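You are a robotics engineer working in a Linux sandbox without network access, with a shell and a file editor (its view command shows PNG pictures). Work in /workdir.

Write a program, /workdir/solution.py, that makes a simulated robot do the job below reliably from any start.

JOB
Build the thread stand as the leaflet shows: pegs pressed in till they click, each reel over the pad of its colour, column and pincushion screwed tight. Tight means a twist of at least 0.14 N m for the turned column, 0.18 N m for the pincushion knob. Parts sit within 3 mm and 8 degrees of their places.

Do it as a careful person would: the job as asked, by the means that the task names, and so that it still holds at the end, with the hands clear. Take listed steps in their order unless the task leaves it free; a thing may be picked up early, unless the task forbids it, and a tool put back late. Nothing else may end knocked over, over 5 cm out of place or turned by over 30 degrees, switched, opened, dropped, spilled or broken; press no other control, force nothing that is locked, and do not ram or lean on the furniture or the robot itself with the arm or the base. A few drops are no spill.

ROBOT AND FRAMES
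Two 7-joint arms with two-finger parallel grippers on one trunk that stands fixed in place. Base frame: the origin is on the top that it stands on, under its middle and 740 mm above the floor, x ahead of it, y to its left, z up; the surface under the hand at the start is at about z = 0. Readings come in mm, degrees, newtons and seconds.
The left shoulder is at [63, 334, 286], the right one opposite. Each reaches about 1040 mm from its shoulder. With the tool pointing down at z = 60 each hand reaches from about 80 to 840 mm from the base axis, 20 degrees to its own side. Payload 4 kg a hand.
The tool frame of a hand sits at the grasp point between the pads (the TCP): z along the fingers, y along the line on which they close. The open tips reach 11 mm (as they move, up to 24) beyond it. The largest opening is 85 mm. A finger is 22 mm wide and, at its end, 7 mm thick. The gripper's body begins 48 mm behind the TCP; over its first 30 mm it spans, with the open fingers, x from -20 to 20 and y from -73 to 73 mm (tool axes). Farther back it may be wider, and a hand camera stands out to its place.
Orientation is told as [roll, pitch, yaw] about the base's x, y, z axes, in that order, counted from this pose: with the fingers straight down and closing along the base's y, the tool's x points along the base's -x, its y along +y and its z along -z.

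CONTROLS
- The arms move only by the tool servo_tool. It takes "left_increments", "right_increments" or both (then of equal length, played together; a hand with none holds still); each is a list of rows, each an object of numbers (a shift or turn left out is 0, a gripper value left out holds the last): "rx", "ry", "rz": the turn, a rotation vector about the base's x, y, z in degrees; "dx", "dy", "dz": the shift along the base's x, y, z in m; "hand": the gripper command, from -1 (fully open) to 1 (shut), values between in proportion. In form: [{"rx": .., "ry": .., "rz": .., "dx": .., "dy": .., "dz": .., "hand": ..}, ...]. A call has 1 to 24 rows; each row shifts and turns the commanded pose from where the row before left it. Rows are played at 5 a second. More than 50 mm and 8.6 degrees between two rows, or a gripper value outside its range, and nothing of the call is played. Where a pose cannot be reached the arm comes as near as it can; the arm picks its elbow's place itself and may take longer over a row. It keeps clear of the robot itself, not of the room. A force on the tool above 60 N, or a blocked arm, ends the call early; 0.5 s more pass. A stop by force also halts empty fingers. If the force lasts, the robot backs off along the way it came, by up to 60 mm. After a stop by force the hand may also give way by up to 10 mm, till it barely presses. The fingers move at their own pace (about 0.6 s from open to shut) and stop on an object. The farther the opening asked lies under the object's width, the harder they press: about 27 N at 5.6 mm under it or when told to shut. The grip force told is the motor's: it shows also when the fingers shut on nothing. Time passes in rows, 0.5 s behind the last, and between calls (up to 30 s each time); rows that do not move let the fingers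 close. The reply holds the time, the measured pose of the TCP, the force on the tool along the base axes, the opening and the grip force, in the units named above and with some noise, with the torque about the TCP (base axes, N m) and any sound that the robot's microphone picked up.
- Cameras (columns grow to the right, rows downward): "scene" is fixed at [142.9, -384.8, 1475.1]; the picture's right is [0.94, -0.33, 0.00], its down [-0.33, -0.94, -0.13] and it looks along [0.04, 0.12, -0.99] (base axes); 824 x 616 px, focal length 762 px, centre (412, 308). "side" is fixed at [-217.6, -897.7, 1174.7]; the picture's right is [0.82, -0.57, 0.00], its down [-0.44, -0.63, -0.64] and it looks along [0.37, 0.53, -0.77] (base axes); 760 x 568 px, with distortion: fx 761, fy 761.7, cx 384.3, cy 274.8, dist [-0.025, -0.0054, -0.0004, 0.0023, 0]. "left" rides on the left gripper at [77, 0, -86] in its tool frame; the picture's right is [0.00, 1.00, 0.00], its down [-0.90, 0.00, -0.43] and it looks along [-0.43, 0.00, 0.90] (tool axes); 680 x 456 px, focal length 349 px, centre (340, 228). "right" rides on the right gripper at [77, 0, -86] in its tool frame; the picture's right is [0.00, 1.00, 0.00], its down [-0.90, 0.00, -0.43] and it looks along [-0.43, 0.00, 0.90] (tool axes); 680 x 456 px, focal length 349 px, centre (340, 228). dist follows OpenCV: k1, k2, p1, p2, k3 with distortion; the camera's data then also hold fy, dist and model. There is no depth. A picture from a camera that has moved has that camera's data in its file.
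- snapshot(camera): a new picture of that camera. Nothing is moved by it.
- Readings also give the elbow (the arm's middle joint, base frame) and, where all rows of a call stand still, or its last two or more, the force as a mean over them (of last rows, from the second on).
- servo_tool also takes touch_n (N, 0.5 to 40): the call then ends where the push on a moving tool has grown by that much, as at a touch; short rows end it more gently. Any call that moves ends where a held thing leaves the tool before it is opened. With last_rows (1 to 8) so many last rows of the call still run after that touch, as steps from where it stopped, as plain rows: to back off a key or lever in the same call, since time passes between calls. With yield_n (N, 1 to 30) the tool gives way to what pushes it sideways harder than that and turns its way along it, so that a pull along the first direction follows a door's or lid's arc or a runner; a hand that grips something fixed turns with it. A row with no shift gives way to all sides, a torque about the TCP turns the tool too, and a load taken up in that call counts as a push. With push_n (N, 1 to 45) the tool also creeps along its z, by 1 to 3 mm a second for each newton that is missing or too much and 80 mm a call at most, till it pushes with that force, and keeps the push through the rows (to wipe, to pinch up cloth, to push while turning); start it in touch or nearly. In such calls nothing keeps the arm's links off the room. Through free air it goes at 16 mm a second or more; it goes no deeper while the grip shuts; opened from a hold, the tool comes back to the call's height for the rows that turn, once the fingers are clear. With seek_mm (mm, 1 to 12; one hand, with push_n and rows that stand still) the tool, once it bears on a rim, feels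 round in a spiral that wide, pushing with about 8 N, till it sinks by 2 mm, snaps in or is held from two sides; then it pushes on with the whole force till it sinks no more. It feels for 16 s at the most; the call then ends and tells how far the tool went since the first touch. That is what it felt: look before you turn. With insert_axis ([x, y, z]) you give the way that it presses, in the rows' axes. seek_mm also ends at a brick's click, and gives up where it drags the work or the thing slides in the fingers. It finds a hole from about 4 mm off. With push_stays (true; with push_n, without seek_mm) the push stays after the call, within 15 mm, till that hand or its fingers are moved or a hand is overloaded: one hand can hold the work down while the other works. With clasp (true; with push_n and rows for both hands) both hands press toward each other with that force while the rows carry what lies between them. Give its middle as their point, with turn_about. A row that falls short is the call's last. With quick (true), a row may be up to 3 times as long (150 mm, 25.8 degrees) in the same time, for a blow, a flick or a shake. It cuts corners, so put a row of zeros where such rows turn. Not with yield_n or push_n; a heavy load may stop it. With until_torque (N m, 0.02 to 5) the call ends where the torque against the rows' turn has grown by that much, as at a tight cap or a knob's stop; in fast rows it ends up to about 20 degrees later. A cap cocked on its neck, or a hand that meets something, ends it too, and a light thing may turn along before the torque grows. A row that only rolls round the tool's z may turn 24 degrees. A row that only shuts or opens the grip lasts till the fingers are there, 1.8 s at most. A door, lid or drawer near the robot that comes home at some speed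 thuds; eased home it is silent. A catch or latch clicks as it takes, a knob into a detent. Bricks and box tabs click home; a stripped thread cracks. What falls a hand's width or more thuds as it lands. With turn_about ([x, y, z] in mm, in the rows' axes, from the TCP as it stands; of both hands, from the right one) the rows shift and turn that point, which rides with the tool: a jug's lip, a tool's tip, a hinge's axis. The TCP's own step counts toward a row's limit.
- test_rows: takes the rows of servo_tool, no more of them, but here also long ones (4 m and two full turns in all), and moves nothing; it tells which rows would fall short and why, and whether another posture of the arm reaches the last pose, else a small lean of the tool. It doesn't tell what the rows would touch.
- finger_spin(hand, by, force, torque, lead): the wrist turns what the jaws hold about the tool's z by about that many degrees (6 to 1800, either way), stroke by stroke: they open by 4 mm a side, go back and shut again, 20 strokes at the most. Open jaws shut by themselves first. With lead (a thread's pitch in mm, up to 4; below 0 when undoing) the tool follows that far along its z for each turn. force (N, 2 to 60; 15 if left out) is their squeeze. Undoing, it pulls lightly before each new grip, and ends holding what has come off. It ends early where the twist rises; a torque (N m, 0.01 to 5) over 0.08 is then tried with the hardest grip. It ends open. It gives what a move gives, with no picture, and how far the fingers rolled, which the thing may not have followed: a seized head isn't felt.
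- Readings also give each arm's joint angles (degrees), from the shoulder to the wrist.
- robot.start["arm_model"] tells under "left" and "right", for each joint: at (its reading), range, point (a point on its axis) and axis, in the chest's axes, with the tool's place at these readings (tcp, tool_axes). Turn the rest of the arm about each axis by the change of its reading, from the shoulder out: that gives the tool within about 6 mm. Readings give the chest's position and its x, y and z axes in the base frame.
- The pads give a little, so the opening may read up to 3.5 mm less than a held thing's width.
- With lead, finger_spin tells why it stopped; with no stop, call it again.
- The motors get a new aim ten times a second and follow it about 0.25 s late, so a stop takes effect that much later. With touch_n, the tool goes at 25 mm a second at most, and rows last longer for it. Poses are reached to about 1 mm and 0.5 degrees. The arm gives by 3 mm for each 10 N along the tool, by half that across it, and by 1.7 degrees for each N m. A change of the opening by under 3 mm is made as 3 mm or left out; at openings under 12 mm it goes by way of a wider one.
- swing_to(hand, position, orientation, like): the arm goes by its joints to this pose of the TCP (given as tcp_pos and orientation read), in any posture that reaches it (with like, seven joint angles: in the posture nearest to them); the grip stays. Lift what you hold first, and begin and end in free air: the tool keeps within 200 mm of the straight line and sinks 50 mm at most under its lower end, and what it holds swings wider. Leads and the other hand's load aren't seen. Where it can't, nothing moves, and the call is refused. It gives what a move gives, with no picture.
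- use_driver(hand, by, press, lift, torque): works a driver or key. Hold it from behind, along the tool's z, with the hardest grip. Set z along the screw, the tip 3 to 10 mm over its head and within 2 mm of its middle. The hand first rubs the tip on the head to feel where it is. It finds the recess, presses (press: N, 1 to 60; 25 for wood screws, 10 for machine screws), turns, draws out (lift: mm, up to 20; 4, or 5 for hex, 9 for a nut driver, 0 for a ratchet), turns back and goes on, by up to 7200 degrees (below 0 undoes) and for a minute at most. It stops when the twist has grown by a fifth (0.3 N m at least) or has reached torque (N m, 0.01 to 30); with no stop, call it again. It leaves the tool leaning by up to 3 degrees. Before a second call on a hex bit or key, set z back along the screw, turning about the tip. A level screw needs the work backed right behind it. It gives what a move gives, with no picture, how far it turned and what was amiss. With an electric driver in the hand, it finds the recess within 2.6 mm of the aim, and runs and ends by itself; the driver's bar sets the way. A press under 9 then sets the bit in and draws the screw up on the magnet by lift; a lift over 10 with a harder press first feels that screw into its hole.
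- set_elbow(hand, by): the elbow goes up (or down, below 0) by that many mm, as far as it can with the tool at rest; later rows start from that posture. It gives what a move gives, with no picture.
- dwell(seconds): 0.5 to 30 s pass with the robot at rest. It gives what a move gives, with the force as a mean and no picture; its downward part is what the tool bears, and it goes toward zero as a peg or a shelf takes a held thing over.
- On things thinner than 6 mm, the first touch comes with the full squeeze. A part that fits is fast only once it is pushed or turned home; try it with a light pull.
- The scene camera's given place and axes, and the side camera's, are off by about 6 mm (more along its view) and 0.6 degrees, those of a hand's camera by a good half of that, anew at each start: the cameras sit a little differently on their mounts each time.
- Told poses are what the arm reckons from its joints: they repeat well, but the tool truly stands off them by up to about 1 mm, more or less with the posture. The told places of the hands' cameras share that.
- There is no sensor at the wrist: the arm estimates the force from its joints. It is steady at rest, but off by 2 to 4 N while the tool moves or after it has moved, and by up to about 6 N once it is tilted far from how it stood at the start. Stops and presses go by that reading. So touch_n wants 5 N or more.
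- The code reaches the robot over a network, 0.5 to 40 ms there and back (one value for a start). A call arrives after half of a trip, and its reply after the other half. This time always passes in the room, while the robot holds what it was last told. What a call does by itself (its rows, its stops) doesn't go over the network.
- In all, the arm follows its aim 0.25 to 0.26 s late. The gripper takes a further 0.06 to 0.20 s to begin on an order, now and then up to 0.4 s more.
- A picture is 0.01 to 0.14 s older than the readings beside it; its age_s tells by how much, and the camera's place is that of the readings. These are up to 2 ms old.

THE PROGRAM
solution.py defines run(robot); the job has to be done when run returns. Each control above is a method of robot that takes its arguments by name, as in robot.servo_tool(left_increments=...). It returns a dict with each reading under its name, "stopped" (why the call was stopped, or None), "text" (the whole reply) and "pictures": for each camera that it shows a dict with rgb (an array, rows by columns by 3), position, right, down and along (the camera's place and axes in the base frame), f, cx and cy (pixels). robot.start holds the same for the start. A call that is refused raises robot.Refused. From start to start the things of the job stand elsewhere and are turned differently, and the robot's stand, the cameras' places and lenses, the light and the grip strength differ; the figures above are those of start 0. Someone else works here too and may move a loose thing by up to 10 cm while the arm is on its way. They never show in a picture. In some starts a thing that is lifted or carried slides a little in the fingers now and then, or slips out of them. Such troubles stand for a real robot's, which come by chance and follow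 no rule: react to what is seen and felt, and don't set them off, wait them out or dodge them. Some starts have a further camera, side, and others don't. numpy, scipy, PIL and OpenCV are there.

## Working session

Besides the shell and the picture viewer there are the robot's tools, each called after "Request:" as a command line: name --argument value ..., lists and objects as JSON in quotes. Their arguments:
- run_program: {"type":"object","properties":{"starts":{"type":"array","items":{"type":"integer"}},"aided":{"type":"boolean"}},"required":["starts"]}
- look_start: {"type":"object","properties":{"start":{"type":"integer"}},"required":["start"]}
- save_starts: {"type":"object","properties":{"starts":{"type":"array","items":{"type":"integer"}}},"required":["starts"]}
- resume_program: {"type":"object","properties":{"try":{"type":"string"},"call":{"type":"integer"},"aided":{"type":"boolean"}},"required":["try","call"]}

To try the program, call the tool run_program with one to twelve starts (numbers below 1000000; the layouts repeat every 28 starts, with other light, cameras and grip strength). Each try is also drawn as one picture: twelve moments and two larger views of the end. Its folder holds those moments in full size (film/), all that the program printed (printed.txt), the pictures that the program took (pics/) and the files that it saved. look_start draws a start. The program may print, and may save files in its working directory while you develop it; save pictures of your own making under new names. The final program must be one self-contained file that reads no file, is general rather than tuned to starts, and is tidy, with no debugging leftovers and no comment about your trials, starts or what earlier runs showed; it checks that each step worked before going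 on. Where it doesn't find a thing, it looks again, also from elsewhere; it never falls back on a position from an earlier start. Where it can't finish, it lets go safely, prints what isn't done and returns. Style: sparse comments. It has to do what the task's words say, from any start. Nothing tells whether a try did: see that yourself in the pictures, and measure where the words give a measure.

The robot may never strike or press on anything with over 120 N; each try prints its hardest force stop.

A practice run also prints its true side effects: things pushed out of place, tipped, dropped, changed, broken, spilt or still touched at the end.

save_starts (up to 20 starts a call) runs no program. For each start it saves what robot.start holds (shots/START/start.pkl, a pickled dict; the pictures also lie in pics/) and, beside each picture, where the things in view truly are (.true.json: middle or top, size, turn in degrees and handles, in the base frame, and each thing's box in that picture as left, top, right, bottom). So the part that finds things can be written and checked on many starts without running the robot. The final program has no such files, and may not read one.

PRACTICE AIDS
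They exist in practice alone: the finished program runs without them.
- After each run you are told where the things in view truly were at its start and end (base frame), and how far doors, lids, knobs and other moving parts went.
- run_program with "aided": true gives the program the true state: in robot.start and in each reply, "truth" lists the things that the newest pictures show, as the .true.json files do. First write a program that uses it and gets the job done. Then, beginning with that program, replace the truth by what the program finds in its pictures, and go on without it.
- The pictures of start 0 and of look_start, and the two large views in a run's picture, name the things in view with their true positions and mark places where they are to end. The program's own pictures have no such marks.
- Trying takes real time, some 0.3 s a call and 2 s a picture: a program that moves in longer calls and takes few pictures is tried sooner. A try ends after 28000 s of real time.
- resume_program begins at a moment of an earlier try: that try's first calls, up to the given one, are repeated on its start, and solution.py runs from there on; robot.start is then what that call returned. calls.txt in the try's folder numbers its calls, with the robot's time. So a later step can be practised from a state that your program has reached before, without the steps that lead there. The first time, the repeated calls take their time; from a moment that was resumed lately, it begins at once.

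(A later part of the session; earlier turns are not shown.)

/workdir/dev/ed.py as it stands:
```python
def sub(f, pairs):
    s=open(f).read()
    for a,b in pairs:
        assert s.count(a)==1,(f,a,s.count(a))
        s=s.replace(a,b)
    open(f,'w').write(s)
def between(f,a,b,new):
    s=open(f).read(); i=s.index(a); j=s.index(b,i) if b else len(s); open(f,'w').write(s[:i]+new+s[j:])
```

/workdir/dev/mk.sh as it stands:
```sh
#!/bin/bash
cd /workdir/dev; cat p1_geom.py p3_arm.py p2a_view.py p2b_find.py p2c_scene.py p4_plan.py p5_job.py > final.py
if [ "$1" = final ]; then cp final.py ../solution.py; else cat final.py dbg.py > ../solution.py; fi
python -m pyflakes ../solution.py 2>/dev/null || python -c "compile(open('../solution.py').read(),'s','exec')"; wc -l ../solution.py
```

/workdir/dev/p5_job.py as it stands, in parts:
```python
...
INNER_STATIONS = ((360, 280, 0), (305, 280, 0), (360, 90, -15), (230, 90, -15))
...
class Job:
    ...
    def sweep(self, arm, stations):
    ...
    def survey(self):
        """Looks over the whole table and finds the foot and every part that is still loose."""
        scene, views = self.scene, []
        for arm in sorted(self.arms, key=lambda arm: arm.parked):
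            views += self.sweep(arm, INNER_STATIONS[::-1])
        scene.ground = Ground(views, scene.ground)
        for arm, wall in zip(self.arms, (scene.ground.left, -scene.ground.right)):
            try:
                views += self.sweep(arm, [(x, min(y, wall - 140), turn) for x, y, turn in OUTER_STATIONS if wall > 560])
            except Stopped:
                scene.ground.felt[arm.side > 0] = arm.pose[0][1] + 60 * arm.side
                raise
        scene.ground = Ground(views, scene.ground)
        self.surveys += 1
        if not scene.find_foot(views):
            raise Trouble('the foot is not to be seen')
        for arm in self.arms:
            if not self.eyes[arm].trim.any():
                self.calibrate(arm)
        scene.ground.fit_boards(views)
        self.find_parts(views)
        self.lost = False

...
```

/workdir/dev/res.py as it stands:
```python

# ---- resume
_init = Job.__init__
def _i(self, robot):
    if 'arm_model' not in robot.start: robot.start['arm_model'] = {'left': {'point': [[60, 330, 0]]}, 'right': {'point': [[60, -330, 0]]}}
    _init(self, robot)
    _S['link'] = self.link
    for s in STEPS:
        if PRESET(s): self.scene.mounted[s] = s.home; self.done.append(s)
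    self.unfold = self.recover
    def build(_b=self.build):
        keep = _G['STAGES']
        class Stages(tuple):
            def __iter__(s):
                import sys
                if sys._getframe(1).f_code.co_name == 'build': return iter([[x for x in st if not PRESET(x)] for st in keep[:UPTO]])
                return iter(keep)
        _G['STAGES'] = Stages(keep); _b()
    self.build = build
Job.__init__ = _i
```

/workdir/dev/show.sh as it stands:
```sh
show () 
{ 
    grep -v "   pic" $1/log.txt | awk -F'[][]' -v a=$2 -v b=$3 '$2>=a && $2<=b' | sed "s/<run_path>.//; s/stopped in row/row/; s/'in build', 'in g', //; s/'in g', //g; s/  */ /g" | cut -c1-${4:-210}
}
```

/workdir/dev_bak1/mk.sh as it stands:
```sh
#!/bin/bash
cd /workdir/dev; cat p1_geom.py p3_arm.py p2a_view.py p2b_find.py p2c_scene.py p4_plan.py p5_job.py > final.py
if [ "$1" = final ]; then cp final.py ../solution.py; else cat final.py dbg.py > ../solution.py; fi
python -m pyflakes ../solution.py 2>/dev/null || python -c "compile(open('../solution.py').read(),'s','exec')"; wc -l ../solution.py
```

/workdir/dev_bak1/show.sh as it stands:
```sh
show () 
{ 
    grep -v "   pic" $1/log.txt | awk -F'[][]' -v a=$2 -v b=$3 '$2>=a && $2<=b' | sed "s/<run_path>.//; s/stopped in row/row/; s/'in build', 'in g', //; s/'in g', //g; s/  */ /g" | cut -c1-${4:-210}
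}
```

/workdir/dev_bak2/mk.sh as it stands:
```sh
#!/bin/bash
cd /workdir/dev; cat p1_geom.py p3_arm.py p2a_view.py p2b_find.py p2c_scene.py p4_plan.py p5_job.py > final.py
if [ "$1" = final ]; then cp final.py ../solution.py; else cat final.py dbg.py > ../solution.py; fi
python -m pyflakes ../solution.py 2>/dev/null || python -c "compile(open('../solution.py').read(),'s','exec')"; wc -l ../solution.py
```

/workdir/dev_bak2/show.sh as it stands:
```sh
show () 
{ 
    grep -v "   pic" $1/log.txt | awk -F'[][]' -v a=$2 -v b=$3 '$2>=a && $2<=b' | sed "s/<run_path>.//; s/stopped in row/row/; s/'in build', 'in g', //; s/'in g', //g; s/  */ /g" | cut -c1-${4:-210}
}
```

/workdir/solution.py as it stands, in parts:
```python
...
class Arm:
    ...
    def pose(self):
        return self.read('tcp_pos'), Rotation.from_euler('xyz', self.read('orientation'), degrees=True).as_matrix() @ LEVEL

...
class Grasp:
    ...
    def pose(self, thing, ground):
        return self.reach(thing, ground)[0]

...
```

```bash
cd /workdir/runs; . ../dev/show.sh; show 022_start118 0 9999 260 | head -30; tail -30 022_start118/calls.txt | cut -c1-200; cat ../dev/p3_arm.py
```

```text
[949] TROUBLE NoneType: None []
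[951] SURVEY call 1
[953] TROUBLE Trouble: the left arm fell short ['in survey', 'in sweep', 'in travel']
[954] SURVEY call 3
[954] TROUBLE Trouble: the left arm fell short ['in survey', 'in sweep', 'in travel']
[955] SURVEY call 5
[956] TROUBLE Trouble: the left arm fell short ['in survey', 'in sweep', 'in travel']
[957] SURVEY call 7
[958] TROUBLE Trouble: the left arm fell short ['in survey', 'in sweep', 'in travel']
[959] SURVEY call 9
[959] TROUBLE Trouble: the left arm fell short ['in survey', 'in sweep', 'in travel']
[960] SURVEY call 11
[961] TROUBLE Trouble: the left arm fell short ['in survey', 'in sweep', 'in travel']
[962] SURVEY call 13
[963] TROUBLE Trouble: the left arm fell short ['in survey', 'in sweep', 'in travel']
[964] SURVEY call 15
[964] TROUBLE Trouble: the left arm fell short ['in survey', 'in sweep', 'in travel']
[965] SURVEY call 17
[966] TROUBLE Trouble: the left arm fell short ['in survey', 'in sweep', 'in travel']
[967] SURVEY call 19
[968] TROUBLE Trouble: the left arm fell short ['in survey', 'in sweep', 'in travel']
[968] SURVEY call 20
[968] TROUBLE Trouble: the left arm fell short ['in survey', 'in sweep', 'in travel']
511 940.3 s servo_tool
512 941.0 s servo_tool
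513 941.8 s servo_tool
514 942.5 s servo_tool
515 944.3 s servo_tool
516 945.6 s servo_tool
517 947.1 s servo_tool
518 948.5 s servo_tool
519 949.4 s servo_tool
520 950.7 s servo_tool
521 952.8 s servo_tool
522 953.7 s servo_tool
523 954.5 s servo_tool
524 955.4 s servo_tool
525 956.1 s servo_tool
526 957.0 s servo_tool
527 957.8 s servo_tool
528 958.7 s servo_tool
529 959.4 s servo_tool
530 960.4 s servo_tool
531 961.1 s servo_tool
532 962.0 s servo_tool
533 962.7 s servo_tool
534 963.7 s servo_tool
535 964.4 s servo_tool
536 965.3 s servo_tool
537 966.0 s servo_tool
538 967.0 s servo_tool
539 967.7 s servo_tool
540 968.4 s servo_tool


# ---------------------------------------------------------------- arms

UPPER_ARM, FOREARM, WRIST = 420.8, 314.3, 309.5
JAW_SPAN = 85.0


def tip_reach(opening):
    """How far the fingertips lie beyond the TCP."""
    return np.sqrt(57.0 ** 2 - (opening / 2 - 5.5) ** 2) - 33.0


def hand_boxes(opening, closing_to=None):
    """Low and high corners, in tool axes with y mirrored, of the room that fingers, body and camera take."""
    closing_to = opening if closing_to is None else closing_to
    inner, outer, tip, back = closing_to / 2, opening / 2, tip_reach(closing_to), tip_reach(opening)
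    boxes = np.array([[-11, inner, back - 18, 11, outer + 8, tip],
                      [-12, inner, back - 40, 12, outer + 16, back - 18],
                      [-20, inner, -50, 20, outer + 31, back - 40],
                      [-20, 0, -78, 20, max(outer + 31, 60), -48],
                      [-44, 0, -130, 44, 62, -78],
                      [-47, 0, -350, 47, 47, -130],
                      [30, 0, -122, 105, 25, -66],
                      [30, 0, -205, 85, 50, -140]], float)
    return boxes[:, :3], boxes[:, 3:]


def box_corners(box):
    low, high = np.asarray(box)[..., None, :]
    return low + np.array(list(itertools.product((0, 1), repeat=3))) * (high - low)


def box_distance(points, boxes):
    """Distance of points in tool axes to each box."""
    q = np.concatenate([points[:, :1], np.abs(points[:, 1:2]), points[:, 2:]], 1)[:, None]
    return np.linalg.norm(np.maximum(np.maximum(boxes[0] - q, q - boxes[1]), 0), axis=2)


def upright(point, turn):
    """The pose with the fingers straight down and the camera toward the given heading."""
    return np.array(point, float), about(UP, float(turn)) @ DOWNWARD


def tube(a, b, radius, step=18.0):
    a, b = np.array(a, float), np.array(b, float)
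    ring = flat(np.linspace(0, 360, int(6.3 * radius / step), endpoint=False)) @ frame(unit(b - a)).T * radius
    line = np.linspace(a, b, int(np.linalg.norm(b - a) / step) + 2)
    return (line[:, None] + ring).reshape(-1, 3)


def trunk(arms):
    """The robot's fixed parts, as convex clouds."""
    plate = np.mgrid[-110:76:15.4, -30:31:15, 85:131:15].reshape(3, -1).T
    posts = [tube(arm.shoulder * [1, 1, 0], arm.shoulder + UP * 50, 52) for arm in arms]
    return posts + [tube([0, 0, 0], [0, 0, 85], 48), plate, tube([0, 0, 130], [-150, 0, 800], 24)]


class Link:
    """The robot's calls, with its newest readings and whether a click has been heard."""

    def __init__(self, robot):
        self.robot, self.now, self.clicked = robot, dict(robot.start), False

    def call(self, name, **arguments):
        reply = getattr(self.robot, name)(**arguments)
        self.now.update(reply)
        self.clicked |= any(line.startswith('heard') and ('snap' in line or 'click' in line) for line in reply['text'].splitlines())
        return reply


class Arm:
    def __init__(self, link, name):
        self.link, self.name = link, name
        self.side = 1 if name == 'left' else -1
        chest = np.array(link.now['chest position'])
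        self.shoulder = np.append(link.now['arm_model'][name]['point'][0][:2], 0) + chest
        self.aim = self.pose
        self.opening = self.read('width')
        self.held = None
        self.parked = False

    def read(self, what):
        return np.array(self.link.now[f'{self.name}_{what}'], float)

    @property
    def pose(self):
        return self.read('tcp_pos'), Rotation.from_euler('xyz', self.read('orientation'), degrees=True).as_matrix() @ LEVEL

    def posture(self, p, R):
        """Joint angles with the elbow straight up, and where the elbow and wrist then lie."""
        wrist = p - WRIST * R[..., 2]
        w = wrist - self.shoulder
        r, d = np.hypot(w[..., 0], w[..., 1]), np.linalg.norm(w, axis=-1)
        bend = 180 - np.degrees(np.arccos(np.clip((UPPER_ARM ** 2 + FOREARM ** 2 - d ** 2) / (2 * UPPER_ARM * FOREARM), -1, 1)))
        lean = np.degrees(np.arctan2(r, w[..., 2]) - np.arccos(np.clip((UPPER_ARM ** 2 + d ** 2 - FOREARM ** 2) / (2 * UPPER_ARM * d), -1, 1)))
        turn = about(UP, heading(w))
        M = np.swapaxes(turn @ about(SIDEWAYS, lean + bend), -1, -2) @ R
        q5, q7 = heading(M[..., 2]), wrap(np.degrees(np.arctan2(M[..., 2, 1], -M[..., 2, 0])) - 180)
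        q6 = np.degrees(np.arccos(np.clip(M[..., 2, 2], -1, 1)))
        s = self.side
        joints = np.stack([-s * heading(w), lean, 0 * lean, bend, s * q5, q6, s * q7], -1)
        return joints, self.shoulder + UPPER_ARM * (turn @ about(SIDEWAYS, lean))[..., 2], wrist

    def body(self, pose=None):
        """Upper arm, forearm, wrist and hand as convex clouds, at a pose or as they are now."""
        p, R = pose or self.pose
        _, elbow, wrist = self.posture(p, R)
        elbow = elbow if pose else self.read('elbow')
        hand = np.mgrid[-45:106:15, -60:61:15, -205:25:19].reshape(3, -1).T
        hand = hand[(hand[:, 0] < 25) | (hand[:, 2] < -65)]
        return [tube(self.shoulder, elbow, 55), tube(elbow, wrist, 55), tube(wrist, p - 130 * R[:, 2], 50), p + hand @ R.T]

    def strain(self, p, R):
        """A cost that grows toward the joints' limits and is infinite beyond them."""
        q, _, wrist = self.posture(p, R)
        slack = np.stack([140 - abs(q[..., 0]), q[..., 1] + 25, 143 - q[..., 3], q[..., 3] - 23, 110 - abs(q[..., 4]),
                          q[..., 5] - 10, 113 - q[..., 5], 165 - abs(q[..., 6]), gap(wrist, self.shoulder) / 4 - 25], -1)
        scale = np.array([20, 10, 5, 10, 30, 8, 8, 25, 10])
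        return np.where(slack.min(-1) > 0, np.exp(-np.maximum(slack, 0) / scale).sum(-1), np.inf)

    def polar(self, pose):
        """The wrist's distance and heading from the shoulder, the TCP's height, the tool's two tilts and its roll."""
        p, R = pose
        w = p - WRIST * R[:, 2] - self.shoulder
        local = about(UP, -heading(w)) @ R
        tilt = align(-UP, local[:, 2])
        return np.array([np.hypot(*w[:2]), heading(w), p[2], *rotvec(tilt)[:2], heading((tilt.T @ local)[:, 0])])

    def from_polar(self, v):
        R = about(UP, v[1]) @ Rotation.from_rotvec([v[3], v[4], 0], degrees=True).as_matrix() @ about(UP, v[5]) @ DOWNWARD
        p = self.shoulder + v[0] * flat(v[1]) + WRIST * R[:, 2]
        return np.array([p[0], p[1], v[2]]), R

    def arc(self, a, b):
        """Poses from a to b along which the wrist goes round the shoulder and no joint winds up."""
        def between(t):
            v = start + (end - start) * t
            half = np.radians(np.clip(end[1] - start[1], -140, 140)) / 2
            v[0] = max(v[0] * np.cos(half) / np.cos((2 * t - 1) * half), min(v[0], 280))
            return self.from_polar(v)

        start, end = self.polar(a), self.polar(b)
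        fine = [between(t) for t in np.linspace(0, 1, 13)]
        steps = [max(np.linalg.norm(q[0] - p[0]) / 42, np.linalg.norm(rotvec(q[1] @ p[1].T)) / 7.5, 1e-6) for p, q in zip(fine, fine[1:])]
        count = np.cumsum([0] + steps)
        marks = np.linspace(0, count[-1], int(np.ceil(count[-1])) + 1)[1:]
        return [between(t) for t in np.interp(marks, count, np.linspace(0, 1, 13))]

    @staticmethod
    def line(a, b, step=45.0, turn=8.0):
        shift, spin = b[0] - a[0], rotvec(b[1] @ a[1].T)
        n = int(np.ceil(max(np.linalg.norm(shift) / step, np.linalg.norm(spin) / turn, 1e-6)))
        return [(a[0] + shift * k / n, Rotation.from_rotvec(spin * k / n, degrees=True).as_matrix() @ a[1]) for k in range(1, n + 1)]

    def rows(self, poses):
        return [dict(zip(('dx', 'dy', 'dz', 'rx', 'ry', 'rz'), map(float, [*(b[0] - a[0]) / 1000, *rotvec(b[1] @ a[1].T)])))
                for a, b in zip([self.aim] + poses, poses)]

    def can_follow(self, poses):
        keys = [poses[i] for i in np.unique(np.linspace(0, len(poses) - 1, 24).round().astype(int))]
        try:
            return 'fall short' not in self.link.call('test_rows', **{self.name + '_increments': self.rows(keys)})['text']
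        except self.link.robot.Refused:
            return False

    def follow(self, poses, opening=None, **options):
        """Plays the poses; returns why it stopped early, or None."""
        self.parked = False
        poses = [pose for a, b in zip([self.aim] + poses, poses) for pose in self.line(a, b, 49.0, 8.4)]
        for i in range(0, len(poses), 24):
            rows = self.rows(poses[i:i + 24])
            if opening is not None:
                self.opening = opening
                rows[0]['hand'] = float(np.clip(1 - 2 * opening / JAW_SPAN, -1, 1))
            stopped = self.link.call('servo_tool', **{self.name + '_increments': rows}, **options)['stopped']
            self.aim = self.pose if stopped or 'push_n' in options else poses[i:i + 24][-1]
            if stopped:
                return stopped
        return None

    def travel(self, poses, opening=None):
        """Goes through free air and comes to rest."""
        stopped = self.follow(poses + poses[-1:], opening)
        if stopped:
            raise Stopped(f'the {self.name} arm {stopped.split(";")[0]}')
        miss = np.linalg.norm(self.pose[0] - poses[-1][0])
        if miss > 2.5 or np.linalg.norm(rotvec(self.pose[1] @ poses[-1][1].T)) > 1.5:
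            self.aim = self.pose
            if miss > 25 or self.follow(self.line(self.aim, poses[-1]) + poses[-1:]) or np.linalg.norm(self.pose[0] - poses[-1][0]) > 4:
                self.aim = self.pose
                raise Trouble(f'the {self.name} arm fell short')

    def shifted(self, by):
        return self.aim[0] + by, self.aim[1]

    def settle(self, pose, point, within=0.3):
        """Trims the aim until a point fixed in the tool is measured to lie where it would at the pose."""
        for _ in range(3):
            p, R = self.pose
            miss = pose[0] + pose[1] @ point - p - R @ point
            if np.linalg.norm(miss * [1, 1, 0.4]) < within:
                return
            self.follow([self.shifted(np.clip(miss, -6, 6))])

    def jaws(self, opening):
        self.follow([self.aim], opening)
        for _ in range(2):
            if abs(self.read('width') - opening) < 2.5 or (opening == 0 and self.read('grasp_force') > 12):
                break
            self.follow([self.aim] * 2)
        return float(self.read('width'))

    @staticmethod
    def grips(shape, width):
        return shape.width - (6 if shape is KNOB else 4) < width < shape.width + 3

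    def spin(self, **arguments):
        reply = self.link.call('finger_spin', hand=self.name, **arguments)
        self.aim, self.opening = self.pose, float(self.read('width'))
        return reply

    def swing(self, pose):
        """Takes the pose with the elbow up, whatever the posture was."""
        self.link.call('swing_to', hand=self.name, position=pose[0].tolist(), like=self.posture(*pose)[0].tolist(),
                       orientation=Rotation.from_matrix(pose[1] @ LEVEL).as_euler('xyz', degrees=True).tolist())
        self.aim = pose if np.linalg.norm(self.pose[0] - pose[0]) < 2.5 else self.pose

    def unwind(self):
        """Rolls the hand back from the end of its range."""
        p, R = self.aim
        roll = self.read('joint angles')[6]
        if abs(roll) > 120:
            self.follow([(p, R @ about(UP, -self.side * roll * share)) for share in (0.35, 0.7, 0.7)])

    def straighten(self):
        """Brings the elbow back up, since it drifts as the arm moves."""
        drift = abs(self.read('joint angles') - self.posture(*self.aim)[0]).max()
        if drift > 30 and self.aim[0][2] > 215 and not self.held:
            self.swing(self.aim)
        elif 30 < drift < 85:
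            self.link.call('set_elbow', hand=self.name, by=200)
```

```bash
cd /workdir/runs; ls 022_start118 022_start118/*/ | head -40; . ../dev/show.sh; show 018_start118 900 975 230 | tail -40
```

```text
022_start118:
calls.txt
film
film.png
log.txt
printed.txt
solution.py

022_start118/film/:
00_0s.png
01_35s.png
02_76s.png
03_112s.png
04_158s.png
05_209s.png
06_305s.png
07_392s.png
08_561s.png
09_692s.png
10_913s.png
11_968s.png
[908] grasp right spin 180.0 lean -60 False 54 q [ 6. 55. 65. 104. -26. 70. -112.]
[908] refit peg [ 270.1 -577. 3.2] t89.8 err [ 1.1 -0. -0.8] tt90 S0.90 moved [ 0.1 -2. -0.8] 2
[913] #438 servo_tool r {'touch_n': 7.0} [ 295.2 -576.9 26.5] F [ 0.4 -0.2 1.1] Tz 0.09 w 20.4 
[915] #440 servo_tool r {'touch_n': 5.0} [ 296.3 -577.5 25.7] F [-0.1 0.6 4.2] Tz -0.01 w 20.4 
[920] #443 set_elbow r {'by': 200} [ 296.1 -577.2 100. ] F [ 0.2 -1. -0.3] Tz -0.21 w 7.8 
[930] carried [227.7 -99.8 22. ] spin 105.0 w 7.8 q [ 62. 60. -32. 90. 36. 103. -5.]
[930] held peg [ 228.6 -100. 89.6] t1.2 err [-0.4 -1. -0.4] tt1 base [41.5 0.8 50.9] was [41.3 0. 49.2] tilt -59.5 S0.92 8
[930] foot foot [ 282.7 -114.2 17.5] t0.0 err [ 0.7 -2.2 -0.5] tt0 turn 23.2 [0.61, 0.35, 0.32, 0.54, 0.59]
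[933] #448 servo_tool r {'touch_n': 7.0} [222.2 -79.2 97.1] F [ 0.2 -1.4 3.3] Tz -0.06 w 7.8 
[936] #452 servo_tool r {'touch_n': 7.0} [222.9 -80.6 94.2] F [ 1.2 -1.8 2.3] Tz -0.17 w 7.8 row 3 (right hand): the force on the tool changed by as much as 
[938] held peg [ 229.2 -104.4 91.5] t2.0 err [ 0.2 -2.4 -0.5] tt1 base [40.9 0.7 53.7] was [42.8 0.8 51.6] tilt -57.9 S0.92 1
[938] foot foot [ 282.3 -114. 17.5] t0.0 err [ 0.3 -2. -0.5] tt0 turn 23.2 [0.63, 0.55, 0.62, 0.59, 0.6]
[940] #456 servo_tool r {'touch_n': 7.0} [220.8 -78.4 98.9] F [-1.1 0.1 0.3] Tz 0.04 w 7.8 
[944] #460 servo_tool r {'touch_n': 7.0} [221.1 -79.6 85.3] F [-0.2 1.5 2. ] Tz 0.07 w 7.8 row 5 (right hand): the force on the tool changed by as much as 
[946] #461 servo_tool r {} [221.5 -78.6 84.1] F [-1.1 1.9 17.3] Tz 0.13 w 7.8 ['heard: snap'] 
[949] STEP peg in the blue pad call 464
[949] TROUBLE Trouble: the peg is not to be seen ['in install', 'in fetch', 'in pick_up']
[951] SURVEY call 465
[953] #466 swing_to r {} [220.7 -78.9 220.4] F [-1.9 -0.8 -0.1] Tz 0.17 w 20.4 
[965] #474 swing_to r {} [ 304.9 -279.9 310.2] F [ 0.1 -0.8 1.4] Tz -0.02 w 85.1 
```

View /workdir/runs/022_start118/film.png

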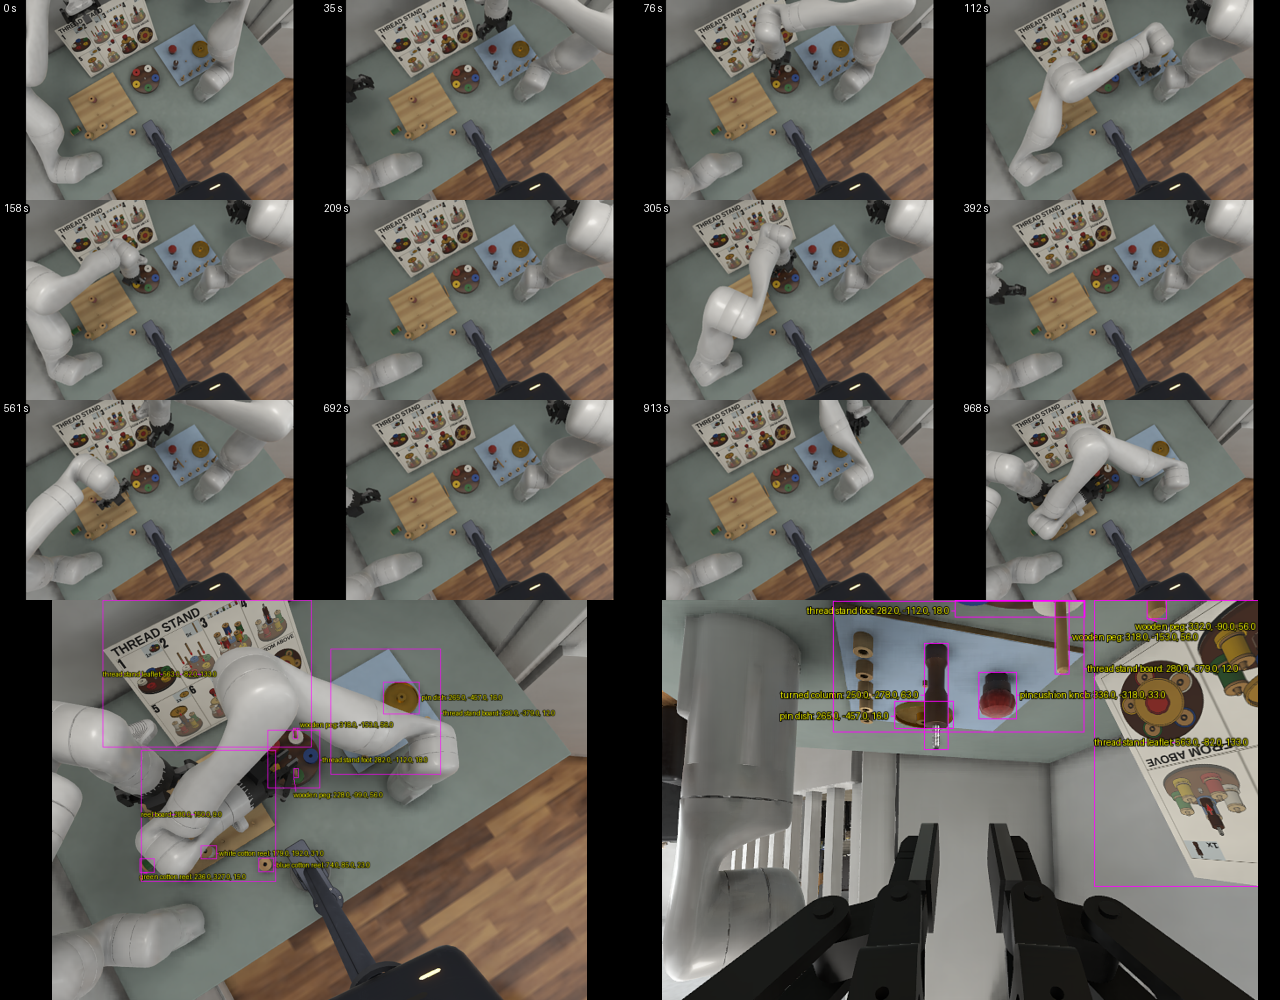

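```bash
cd /workdir/dev; python - <<'E'
from ed import sub
sub('p5_job.py', [("""        for arm in sorted(self.arms, key=lambda arm: arm.parked):
            views += self.sweep(arm, INNER_STATIONS[::-1])""", """        for arm in sorted(self.arms, key=lambda arm: (arm.parked, arm.side * arm.pose[0][1])):
            views += self.sweep(arm, INNER_STATIONS[::-1])""")])
E
./mk.sh; cat res.py >> ../solution.py; echo "PRESET = lambda s: s.shape is PEG and s.pad != 'blue'; UPTO = 1" >> ../solution.py
```

```text
2082 ../solution.py
```

Request:
resume_program --try "018_start118" --call 519

```text
start 118: the program ran to its end; ended at 1276 s after 197 calls; force stops 0; side effects: none; picture: runs/023_start118/film.png
truly, at the start (base frame, mm): thread stand foot middle [282.0, -112.0, 18.0], turned 113.0 degrees; red cotton reel middle [327.0, 174.0, 31.0], turned 12.0 degrees; yellow cotton reel middle [176.0, 276.0, 31.0], turned 14.0 degrees; green cotton reel middle [236.0, 327.0, 15.0], turned -178.0 degrees; blue cotton reel middle [74.0, 85.0, 23.0], turned 47.0 degrees; white cotton reel middle [179.0, 192.0, 31.0], turned -81.0 degrees; pin dish middle [265.0, -458.0, 16.0], turned -90.0 degrees; wooden peg middle [175.0, -280.0, 42.0], turned -90.0 degrees; wooden peg middle [175.0, -330.0, 42.0], turned -90.0 degrees; wooden peg middle [175.0, -380.0, 42.0], turned -90.0 degrees; wooden peg middle [175.0, -430.0, 42.0], turned -90.0 degrees; wooden peg middle [175.0, -480.0, 42.0], turned -90.0 degrees; turned column middle [250.0, -280.0, 63.0], turned -90.0 degrees; pincushion knob middle [336.0, -319.0, 33.0], turned 147.0 degrees; thread stand leaflet middle [539.0, -82.0, 133.0], turned -91.0 degrees; thread stand board middle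 [280.0, -380.0, 12.0], turned -90.0 degrees
truly, at the end (base frame, mm): thread stand foot middle [282.0, -112.0, 18.0], turned 113.0 degrees; red cotton reel middle [327.0, 174.0, 31.0], turned 12.0 degrees; yellow cotton reel middle [176.0, 276.0, 31.0], turned 14.0 degrees; green cotton reel middle [236.0, 327.0, 15.0], turned -178.0 degrees; blue cotton reel middle [74.0, 85.0, 23.0], turned 47.0 degrees; white cotton reel middle [179.0, 192.0, 31.0], turned -81.0 degrees; pin dish middle [265.0, -457.0, 16.0], turned -90.0 degrees; wooden peg middle [332.0, -90.0, 56.0], turned -164.0 degrees; wooden peg middle [253.0, -159.0, 56.0], turned 51.0 degrees; wooden peg middle [228.0, -99.0, 56.0], turned -28.0 degrees; wooden peg middle [318.0, -153.0, 56.0], turned -31.0 degrees; wooden peg middle [277.0, -57.0, 56.0], turned 11.0 degrees; turned column middle [250.0, -278.0, 63.0], turned -90.0 degrees; pincushion knob middle [336.0, -318.0, 33.0], turned 147.0 degrees; thread stand board middle [280.0, -379.0, 12.0], turned -90.0 degrees; reel board middle [280.0, 150.0, 9.0], turned -90.0 degrees
Setback: the peg in the blue pad is not in its place.
Not done: red reel, yellow reel, green reel, blue reel, white reel, column, dish, knob.
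sim 1276 s, real 346 s
```

```bash
cd /workdir/runs; . ../dev/show.sh; show 023_start118 0 9999 220 | tail -90
```

```text
[949] TROUBLE NoneType: None []
[951] SURVEY call 1
[953] #2 swing_to r {} [221.2 -78.7 219.9] F [-2. -0.7 -0.3] Tz 0.18 w 20.4 
[962] #9 swing_to r {} [ 304.9 -280.4 309.8] F [ 1.1 -1. 0.8] Tz 0.01 w 85.1 
[974] foot found True foot [ 286.9 -110.4 17.5] t0.0 [0.74, 0.74]
[986] #25 swing_to r {} [ 227.7 -554.1 269.7] F [-0.1 -0.8 0.9] Tz 0.03 w 14.4 
[986] test_rows every row is in reach
[995] #30 set_elbow l {'by': 200} [ 291.3 -118.9 169.7] F [-0.8 -1.1 -0.7] Tz 0.03 w 85.1 
[1001] trim left [ 1.4 -2.8 -0.2 0.3 -0.3 -0.2] [0.93, 0.93]
[1009] #35 swing_to l {} [332.6 391.9 270.3] F [ 0.5 -2.1 -0.5] Tz 0.01 w 14.1 
[1016] #38 swing_to r {} [ 289.7 -104.2 229.8] F [-0.3 0.6 0.2] Tz -0.01 w 85.1 
[1026] trim right [-2.2 3.8 4.5 0. 0.2 0.1] [0.94, 0.94]
[1026] parts 9 peg[281, 8, 4]/89 red[329, 175, 31]/2 whi[180, 192, 30]/1 yel[176, 276, 30]/1 gre[236, 328, 16]/90 blu[76, 84, 24]/0 col[251, -278, 62]/0 kno[337, -317, 33]/1 dis[266, -456, 16]/1 ground -760.0 525.0 445.0
[1026] STEP peg in the blue pad call 43
[1041] grasp right spin 0.0 lean -15 False -6 q [ 56. 37. -9. 100. 14. 58. 16.]
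[1041] refit peg [280.5 7.1 3.9] t90.4 S0.91 moved [-0.9 -0.5 -0.1] 2
[1046] #47 servo_tool r {'touch_n': 7.0} [280.5 1.8 19.5] F [1.2 1. 3.2] Tz 0.09 w 81.0 
[1048] put_down [145. 9. 7.] [ 0. -1. 0.]
[1053] carried [145. 9. 7.] spin 75.0 w 68.1 q [ 62. 30. 0. 125. -23. 35. -42.]
[1056] #52 servo_tool r {'touch_n': 5.0} [139.9 -24.5 20. ] F [ 0.3 -2.8 1.6] Tz -0.03 w 68.1 row 8 (right hand): the force on the tool changed by as much as 
[1068] #57 swing_to r {} [ 227.8 -554.5 269.9] F [ 0.6 -2. 1.2] Tz 0.03 w 14.1 
[1073] grasp left spin 0.0 lean 60 False 54 q [ 68. 49. -23. 84. 18. 81. -6.]
[1073] refit peg [145.9 -24.2 4.2] t90.1 S0.94 moved [0.9 0.8 0.2] 2
[1074] refit peg [145.8 -23.7 4.1] t90.1 S0.96 moved [-0.1 0.5 -0.1] 2
[1078] #63 servo_tool l {'touch_n': 7.0} [143.8 -49.3 27.5] F [ 0.7 -1.5 0.2] Tz -0.10 w 21.1 
[1080] #64 servo_tool l {'touch_n': 5.0} [143.7 -49.5 26.8] F [ 0.4 -1.8 1.1] Tz -0.14 w 21.1 row 6 (left hand): the force on the tool changed by as much as w 
[1091] carried [ 253.7 -158.5 22. ] spin 0.0 w 7.8 q [ 101. 53. 0. 96. 65. 70. -147.]
[1091] held peg [ 255.9 -158.9 75.5] t9.7 base [-48.9 0.1 65. ] was [-40.3 0. 50.4] tilt 50.5 S0.71 12
[1091] foot foot [ 283.5 -111.4 17.5] t0.0 turn 23.6 [0.91]
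[1096] #72 servo_tool l {'touch_n': 7.0} [ 237.2 -168.5 95.5] F [ 0.7 -0.1 2. ] Tz 0.04 w 7.8 row 11 (left hand): the force on the tool changed by as much as 
[1097] held peg [ 260.8 -158. 96.6] t20.0 base [-26. -0.2 62.6] was [-41.1 0. 51.1] tilt 40.1 S0.65 7
[1097] foot foot [ 283.4 -111.6 17.5] t0.0 turn 23.6 [0.91]
[1100] #76 servo_tool l {'touch_n': 7.0} [ 234.4 -158.3 100.6] F [ 0.1 -0.8 0.5] Tz 0.24 w 7.8 
[1103] #80 servo_tool l {'touch_n': 7.0} [ 235.4 -158.5 95.9] F [ 0.2 -0.5 -1.4] Tz 0.01 w 7.8 row 4 (left hand): the force on the tool changed by as much as w 
[1104] held peg [ 252.6 -158.3 89.6] t4.4 base [-30.1 -0.2 60.1] was [-25.9 -0.2 62.6] tilt 44.4 S0.70 3
[1104] foot foot [ 282.9 -111.2 17.5] t0.0 turn 23.6 [0.9]
[1107] #84 servo_tool l {'touch_n': 7.0} [ 234.6 -158.6 99.3] F [-0.5 -0.6 0. ] Tz -0.04 w 7.8 
[1108] #85 servo_tool l {'touch_n': 7.0} [ 234.9 -159.2 95.2] F [ 0.1 0. -0.6] Tz 0.00 w 7.8 row 4 (left hand): the force on the tool changed by as much as w 
[1109] held peg [ 255.2 -158.7 89.7] t0.4 base [-29.4 -0.3 60.7] was [-30.1 -0.2 60. ] tilt 44.7 S0.62 7
[1109] foot foot [ 283.1 -111.5 17.5] t0.0 turn 23.6 [0.9]
[1112] #89 servo_tool l {'touch_n': 7.0} [ 232.9 -158.7 98.8] F [-1.3 -0.1 1.1] Tz 0.23 w 7.8 
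[1115] #93 servo_tool l {'touch_n': 7.0} [ 233.7 -159.3 94.4] F [-0.6 -0.1 0.8] Tz 0.02 w 7.8 row 4 (left hand): the force on the tool changed by as much as w 
[1119] #94 servo_tool l {'push_n': 10.0, 'seek_mm': 5.0, 'insert_axis': [0, 0, -1]} [ 235.5 -159.6 73.7] F [-1.5 -0.3 -1. ] Tz -0.05 w 7.8 row 4 (left hand): it sank and bears again, or is held from two 
[1123] foot foot [ 283.1 -111.5 17.5] t0.0 turn 23.6 [0.89]
[1123] height 21.9 peg [ 255.4 -159.4 55.9] t0.0 [0.61, 0.59, 0.55]
[1123] press left 30.0
[1130] #102 servo_tool l {'touch_n': 7.0} [ 255.5 -159.1 102.7] F [ 0.5 -0.1 1.4] Tz 0.13 w 0.0 
[1134] #103 servo_tool l {'push_n': 30.0} [ 254.5 -160.2 64.8] F [-0.7 -0.3 29.4] Tz 0.00 w 0.0 
[1136] foot foot [ 281.9 -111.1 17.5] t0.0 turn 23.7 [0.92]
[1136] height 27.1 peg [ 254. -158.6 61.1] t0.0 [0.22, 0.3, 0.28]
[1136] TROUBLE Trouble: the peg in the blue pad is not in its place ['in install', 'in click', 'in check_seat']
[1137] SURVEY call 107
[1140] #108 swing_to l {} [ 255.3 -159.4 220.2] F [-0.2 -0.8 -0.6] Tz 0.08 w 20.7 
[1156] #120 swing_to r {} [205. -45.6 265.1] F [-1.4 -1.9 0.3] Tz 0.02 w 85.1 
[1165] #129 swing_to r {} [ 315.4 -454.8 265.2] F [0.1 0.5 1.3] Tz 0.05 w 85.1 
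[1167] foot found True foot [ 282.1 -110.8 17.5] t0.0 [0.86, 0.86]
[1167] parts 8 red[329, 175, 31]/0 whi[180, 192, 30]/1 gre[236, 328, 16]/90 yel[176, 276, 30]/0 blu[76, 85, 24]/0 col[251, -277, 62]/0 kno[337, -317, 33]/1 dis[266, -456, 17]/1 ground -760.0 525.0 445.0 12
[1211] parts 9 peg[245, -158, 36]/90?0.76 red[328, 175, 31]/0 whi[180, 192, 30]/1 gre[236, 328, 16]/90 yel[176, 276, 30]/0 blu[74, 85, 22]/0 col[252, -278, 62]/0 kno[337, -317, 33]/1 dis[266, -456, 17]/1 ground -760.0 52
[1211] STEP peg in the blue pad call 146
[1228] grasp left spin 180.0 lean -60 True 54 q [111. 42. 35. 95. 10. 47. -93.]
[1228] refit peg [ 245.1 -157.7 36.4] t90.5 S0.94 moved [-0.1 -0. 0.3] 2
[1232] #150 servo_tool l {'touch_n': 7.0} [ 219.1 -158.7 59.6] F [ 1. -1. 1.8] Tz 0.11 w 20.7 
[1234] #151 servo_tool l {'touch_n': 5.0} [ 219.6 -158.6 57.5] F [ 0.5 -1.1 1. ] Tz 0.15 w 20.7 
[1244] carried [ 253.9 -158. 22. ] spin 180.0 w 7.8 q [102. 53. 2. 96. 64. 69. 33.]
[1244] held peg [ 254.3 -156.7 90.9] t0.9 base [40.6 0.8 49. ] was [41.2 0. 48.1] tilt -59.1 S0.90 8
[1244] foot foot [ 283.5 -111.4 17.5] t0.0 turn 23.4 [0.64, 0.63, 0.32, 0.56, 0.59]
[1246] #158 servo_tool l {'touch_n': 7.0} [ 234.1 -159.4 95.5] F [-0.6 -0.3 0.9] Tz -0.01 w 7.8 
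[1250] #162 servo_tool l {'touch_n': 7.0} [ 234.9 -160. 82.6] F [0.7 0.3 2.4] Tz 0.02 w 7.8 row 5 (left hand): the force on the tool changed by as much as w 
[1256] foot foot [ 284. -111.2 17.5] t0.0 turn 23.2 [0.72, 0.72, 0.31, 0.73, 0.57]
[1256] height 22.2 peg [ 255.9 -159.2 56.2] t0.0 [0.91, 0.9, 0.8]
[1256] press left 30.0
[1266] #173 servo_tool l {'touch_n': 7.0} [ 255.2 -158.9 115.8] F [-0.6 -2.1 0.3] Tz 0.07 w 0.0 row 5 (left hand): the force on the tool changed by as much as w 
[1269] #174 servo_tool l {'push_n': 30.0} [ 256.1 -160. 114.2] F [-0.9 -2.6 30.6] Tz 0.06 w 0.0 ['heard: snap'] 
```

```bash
cd /workdir/dev; ./mk.sh; OMP_NUM_THREADS=1 python fake.py 3 17 2>&1 | tail -5
```

```text
2082 ../solution.py
3 peg:r0 peg:r0 peg:l0 peg:l0 peg:l0 red:l-10 yel:l-20 gre:r0 blu*:l60 STAND blu:l0 whi:l-30 col:l0 dis:r-8 kno:r0 12s
17 peg:l0 peg:l0 peg:l0 peg:l10 peg:r-20 red:r0 yel*:r60 STAND yel:l0 gre:l-10 blu:r0 whi:r0 col:l0 dis:r-8 kno:r0 15s
```

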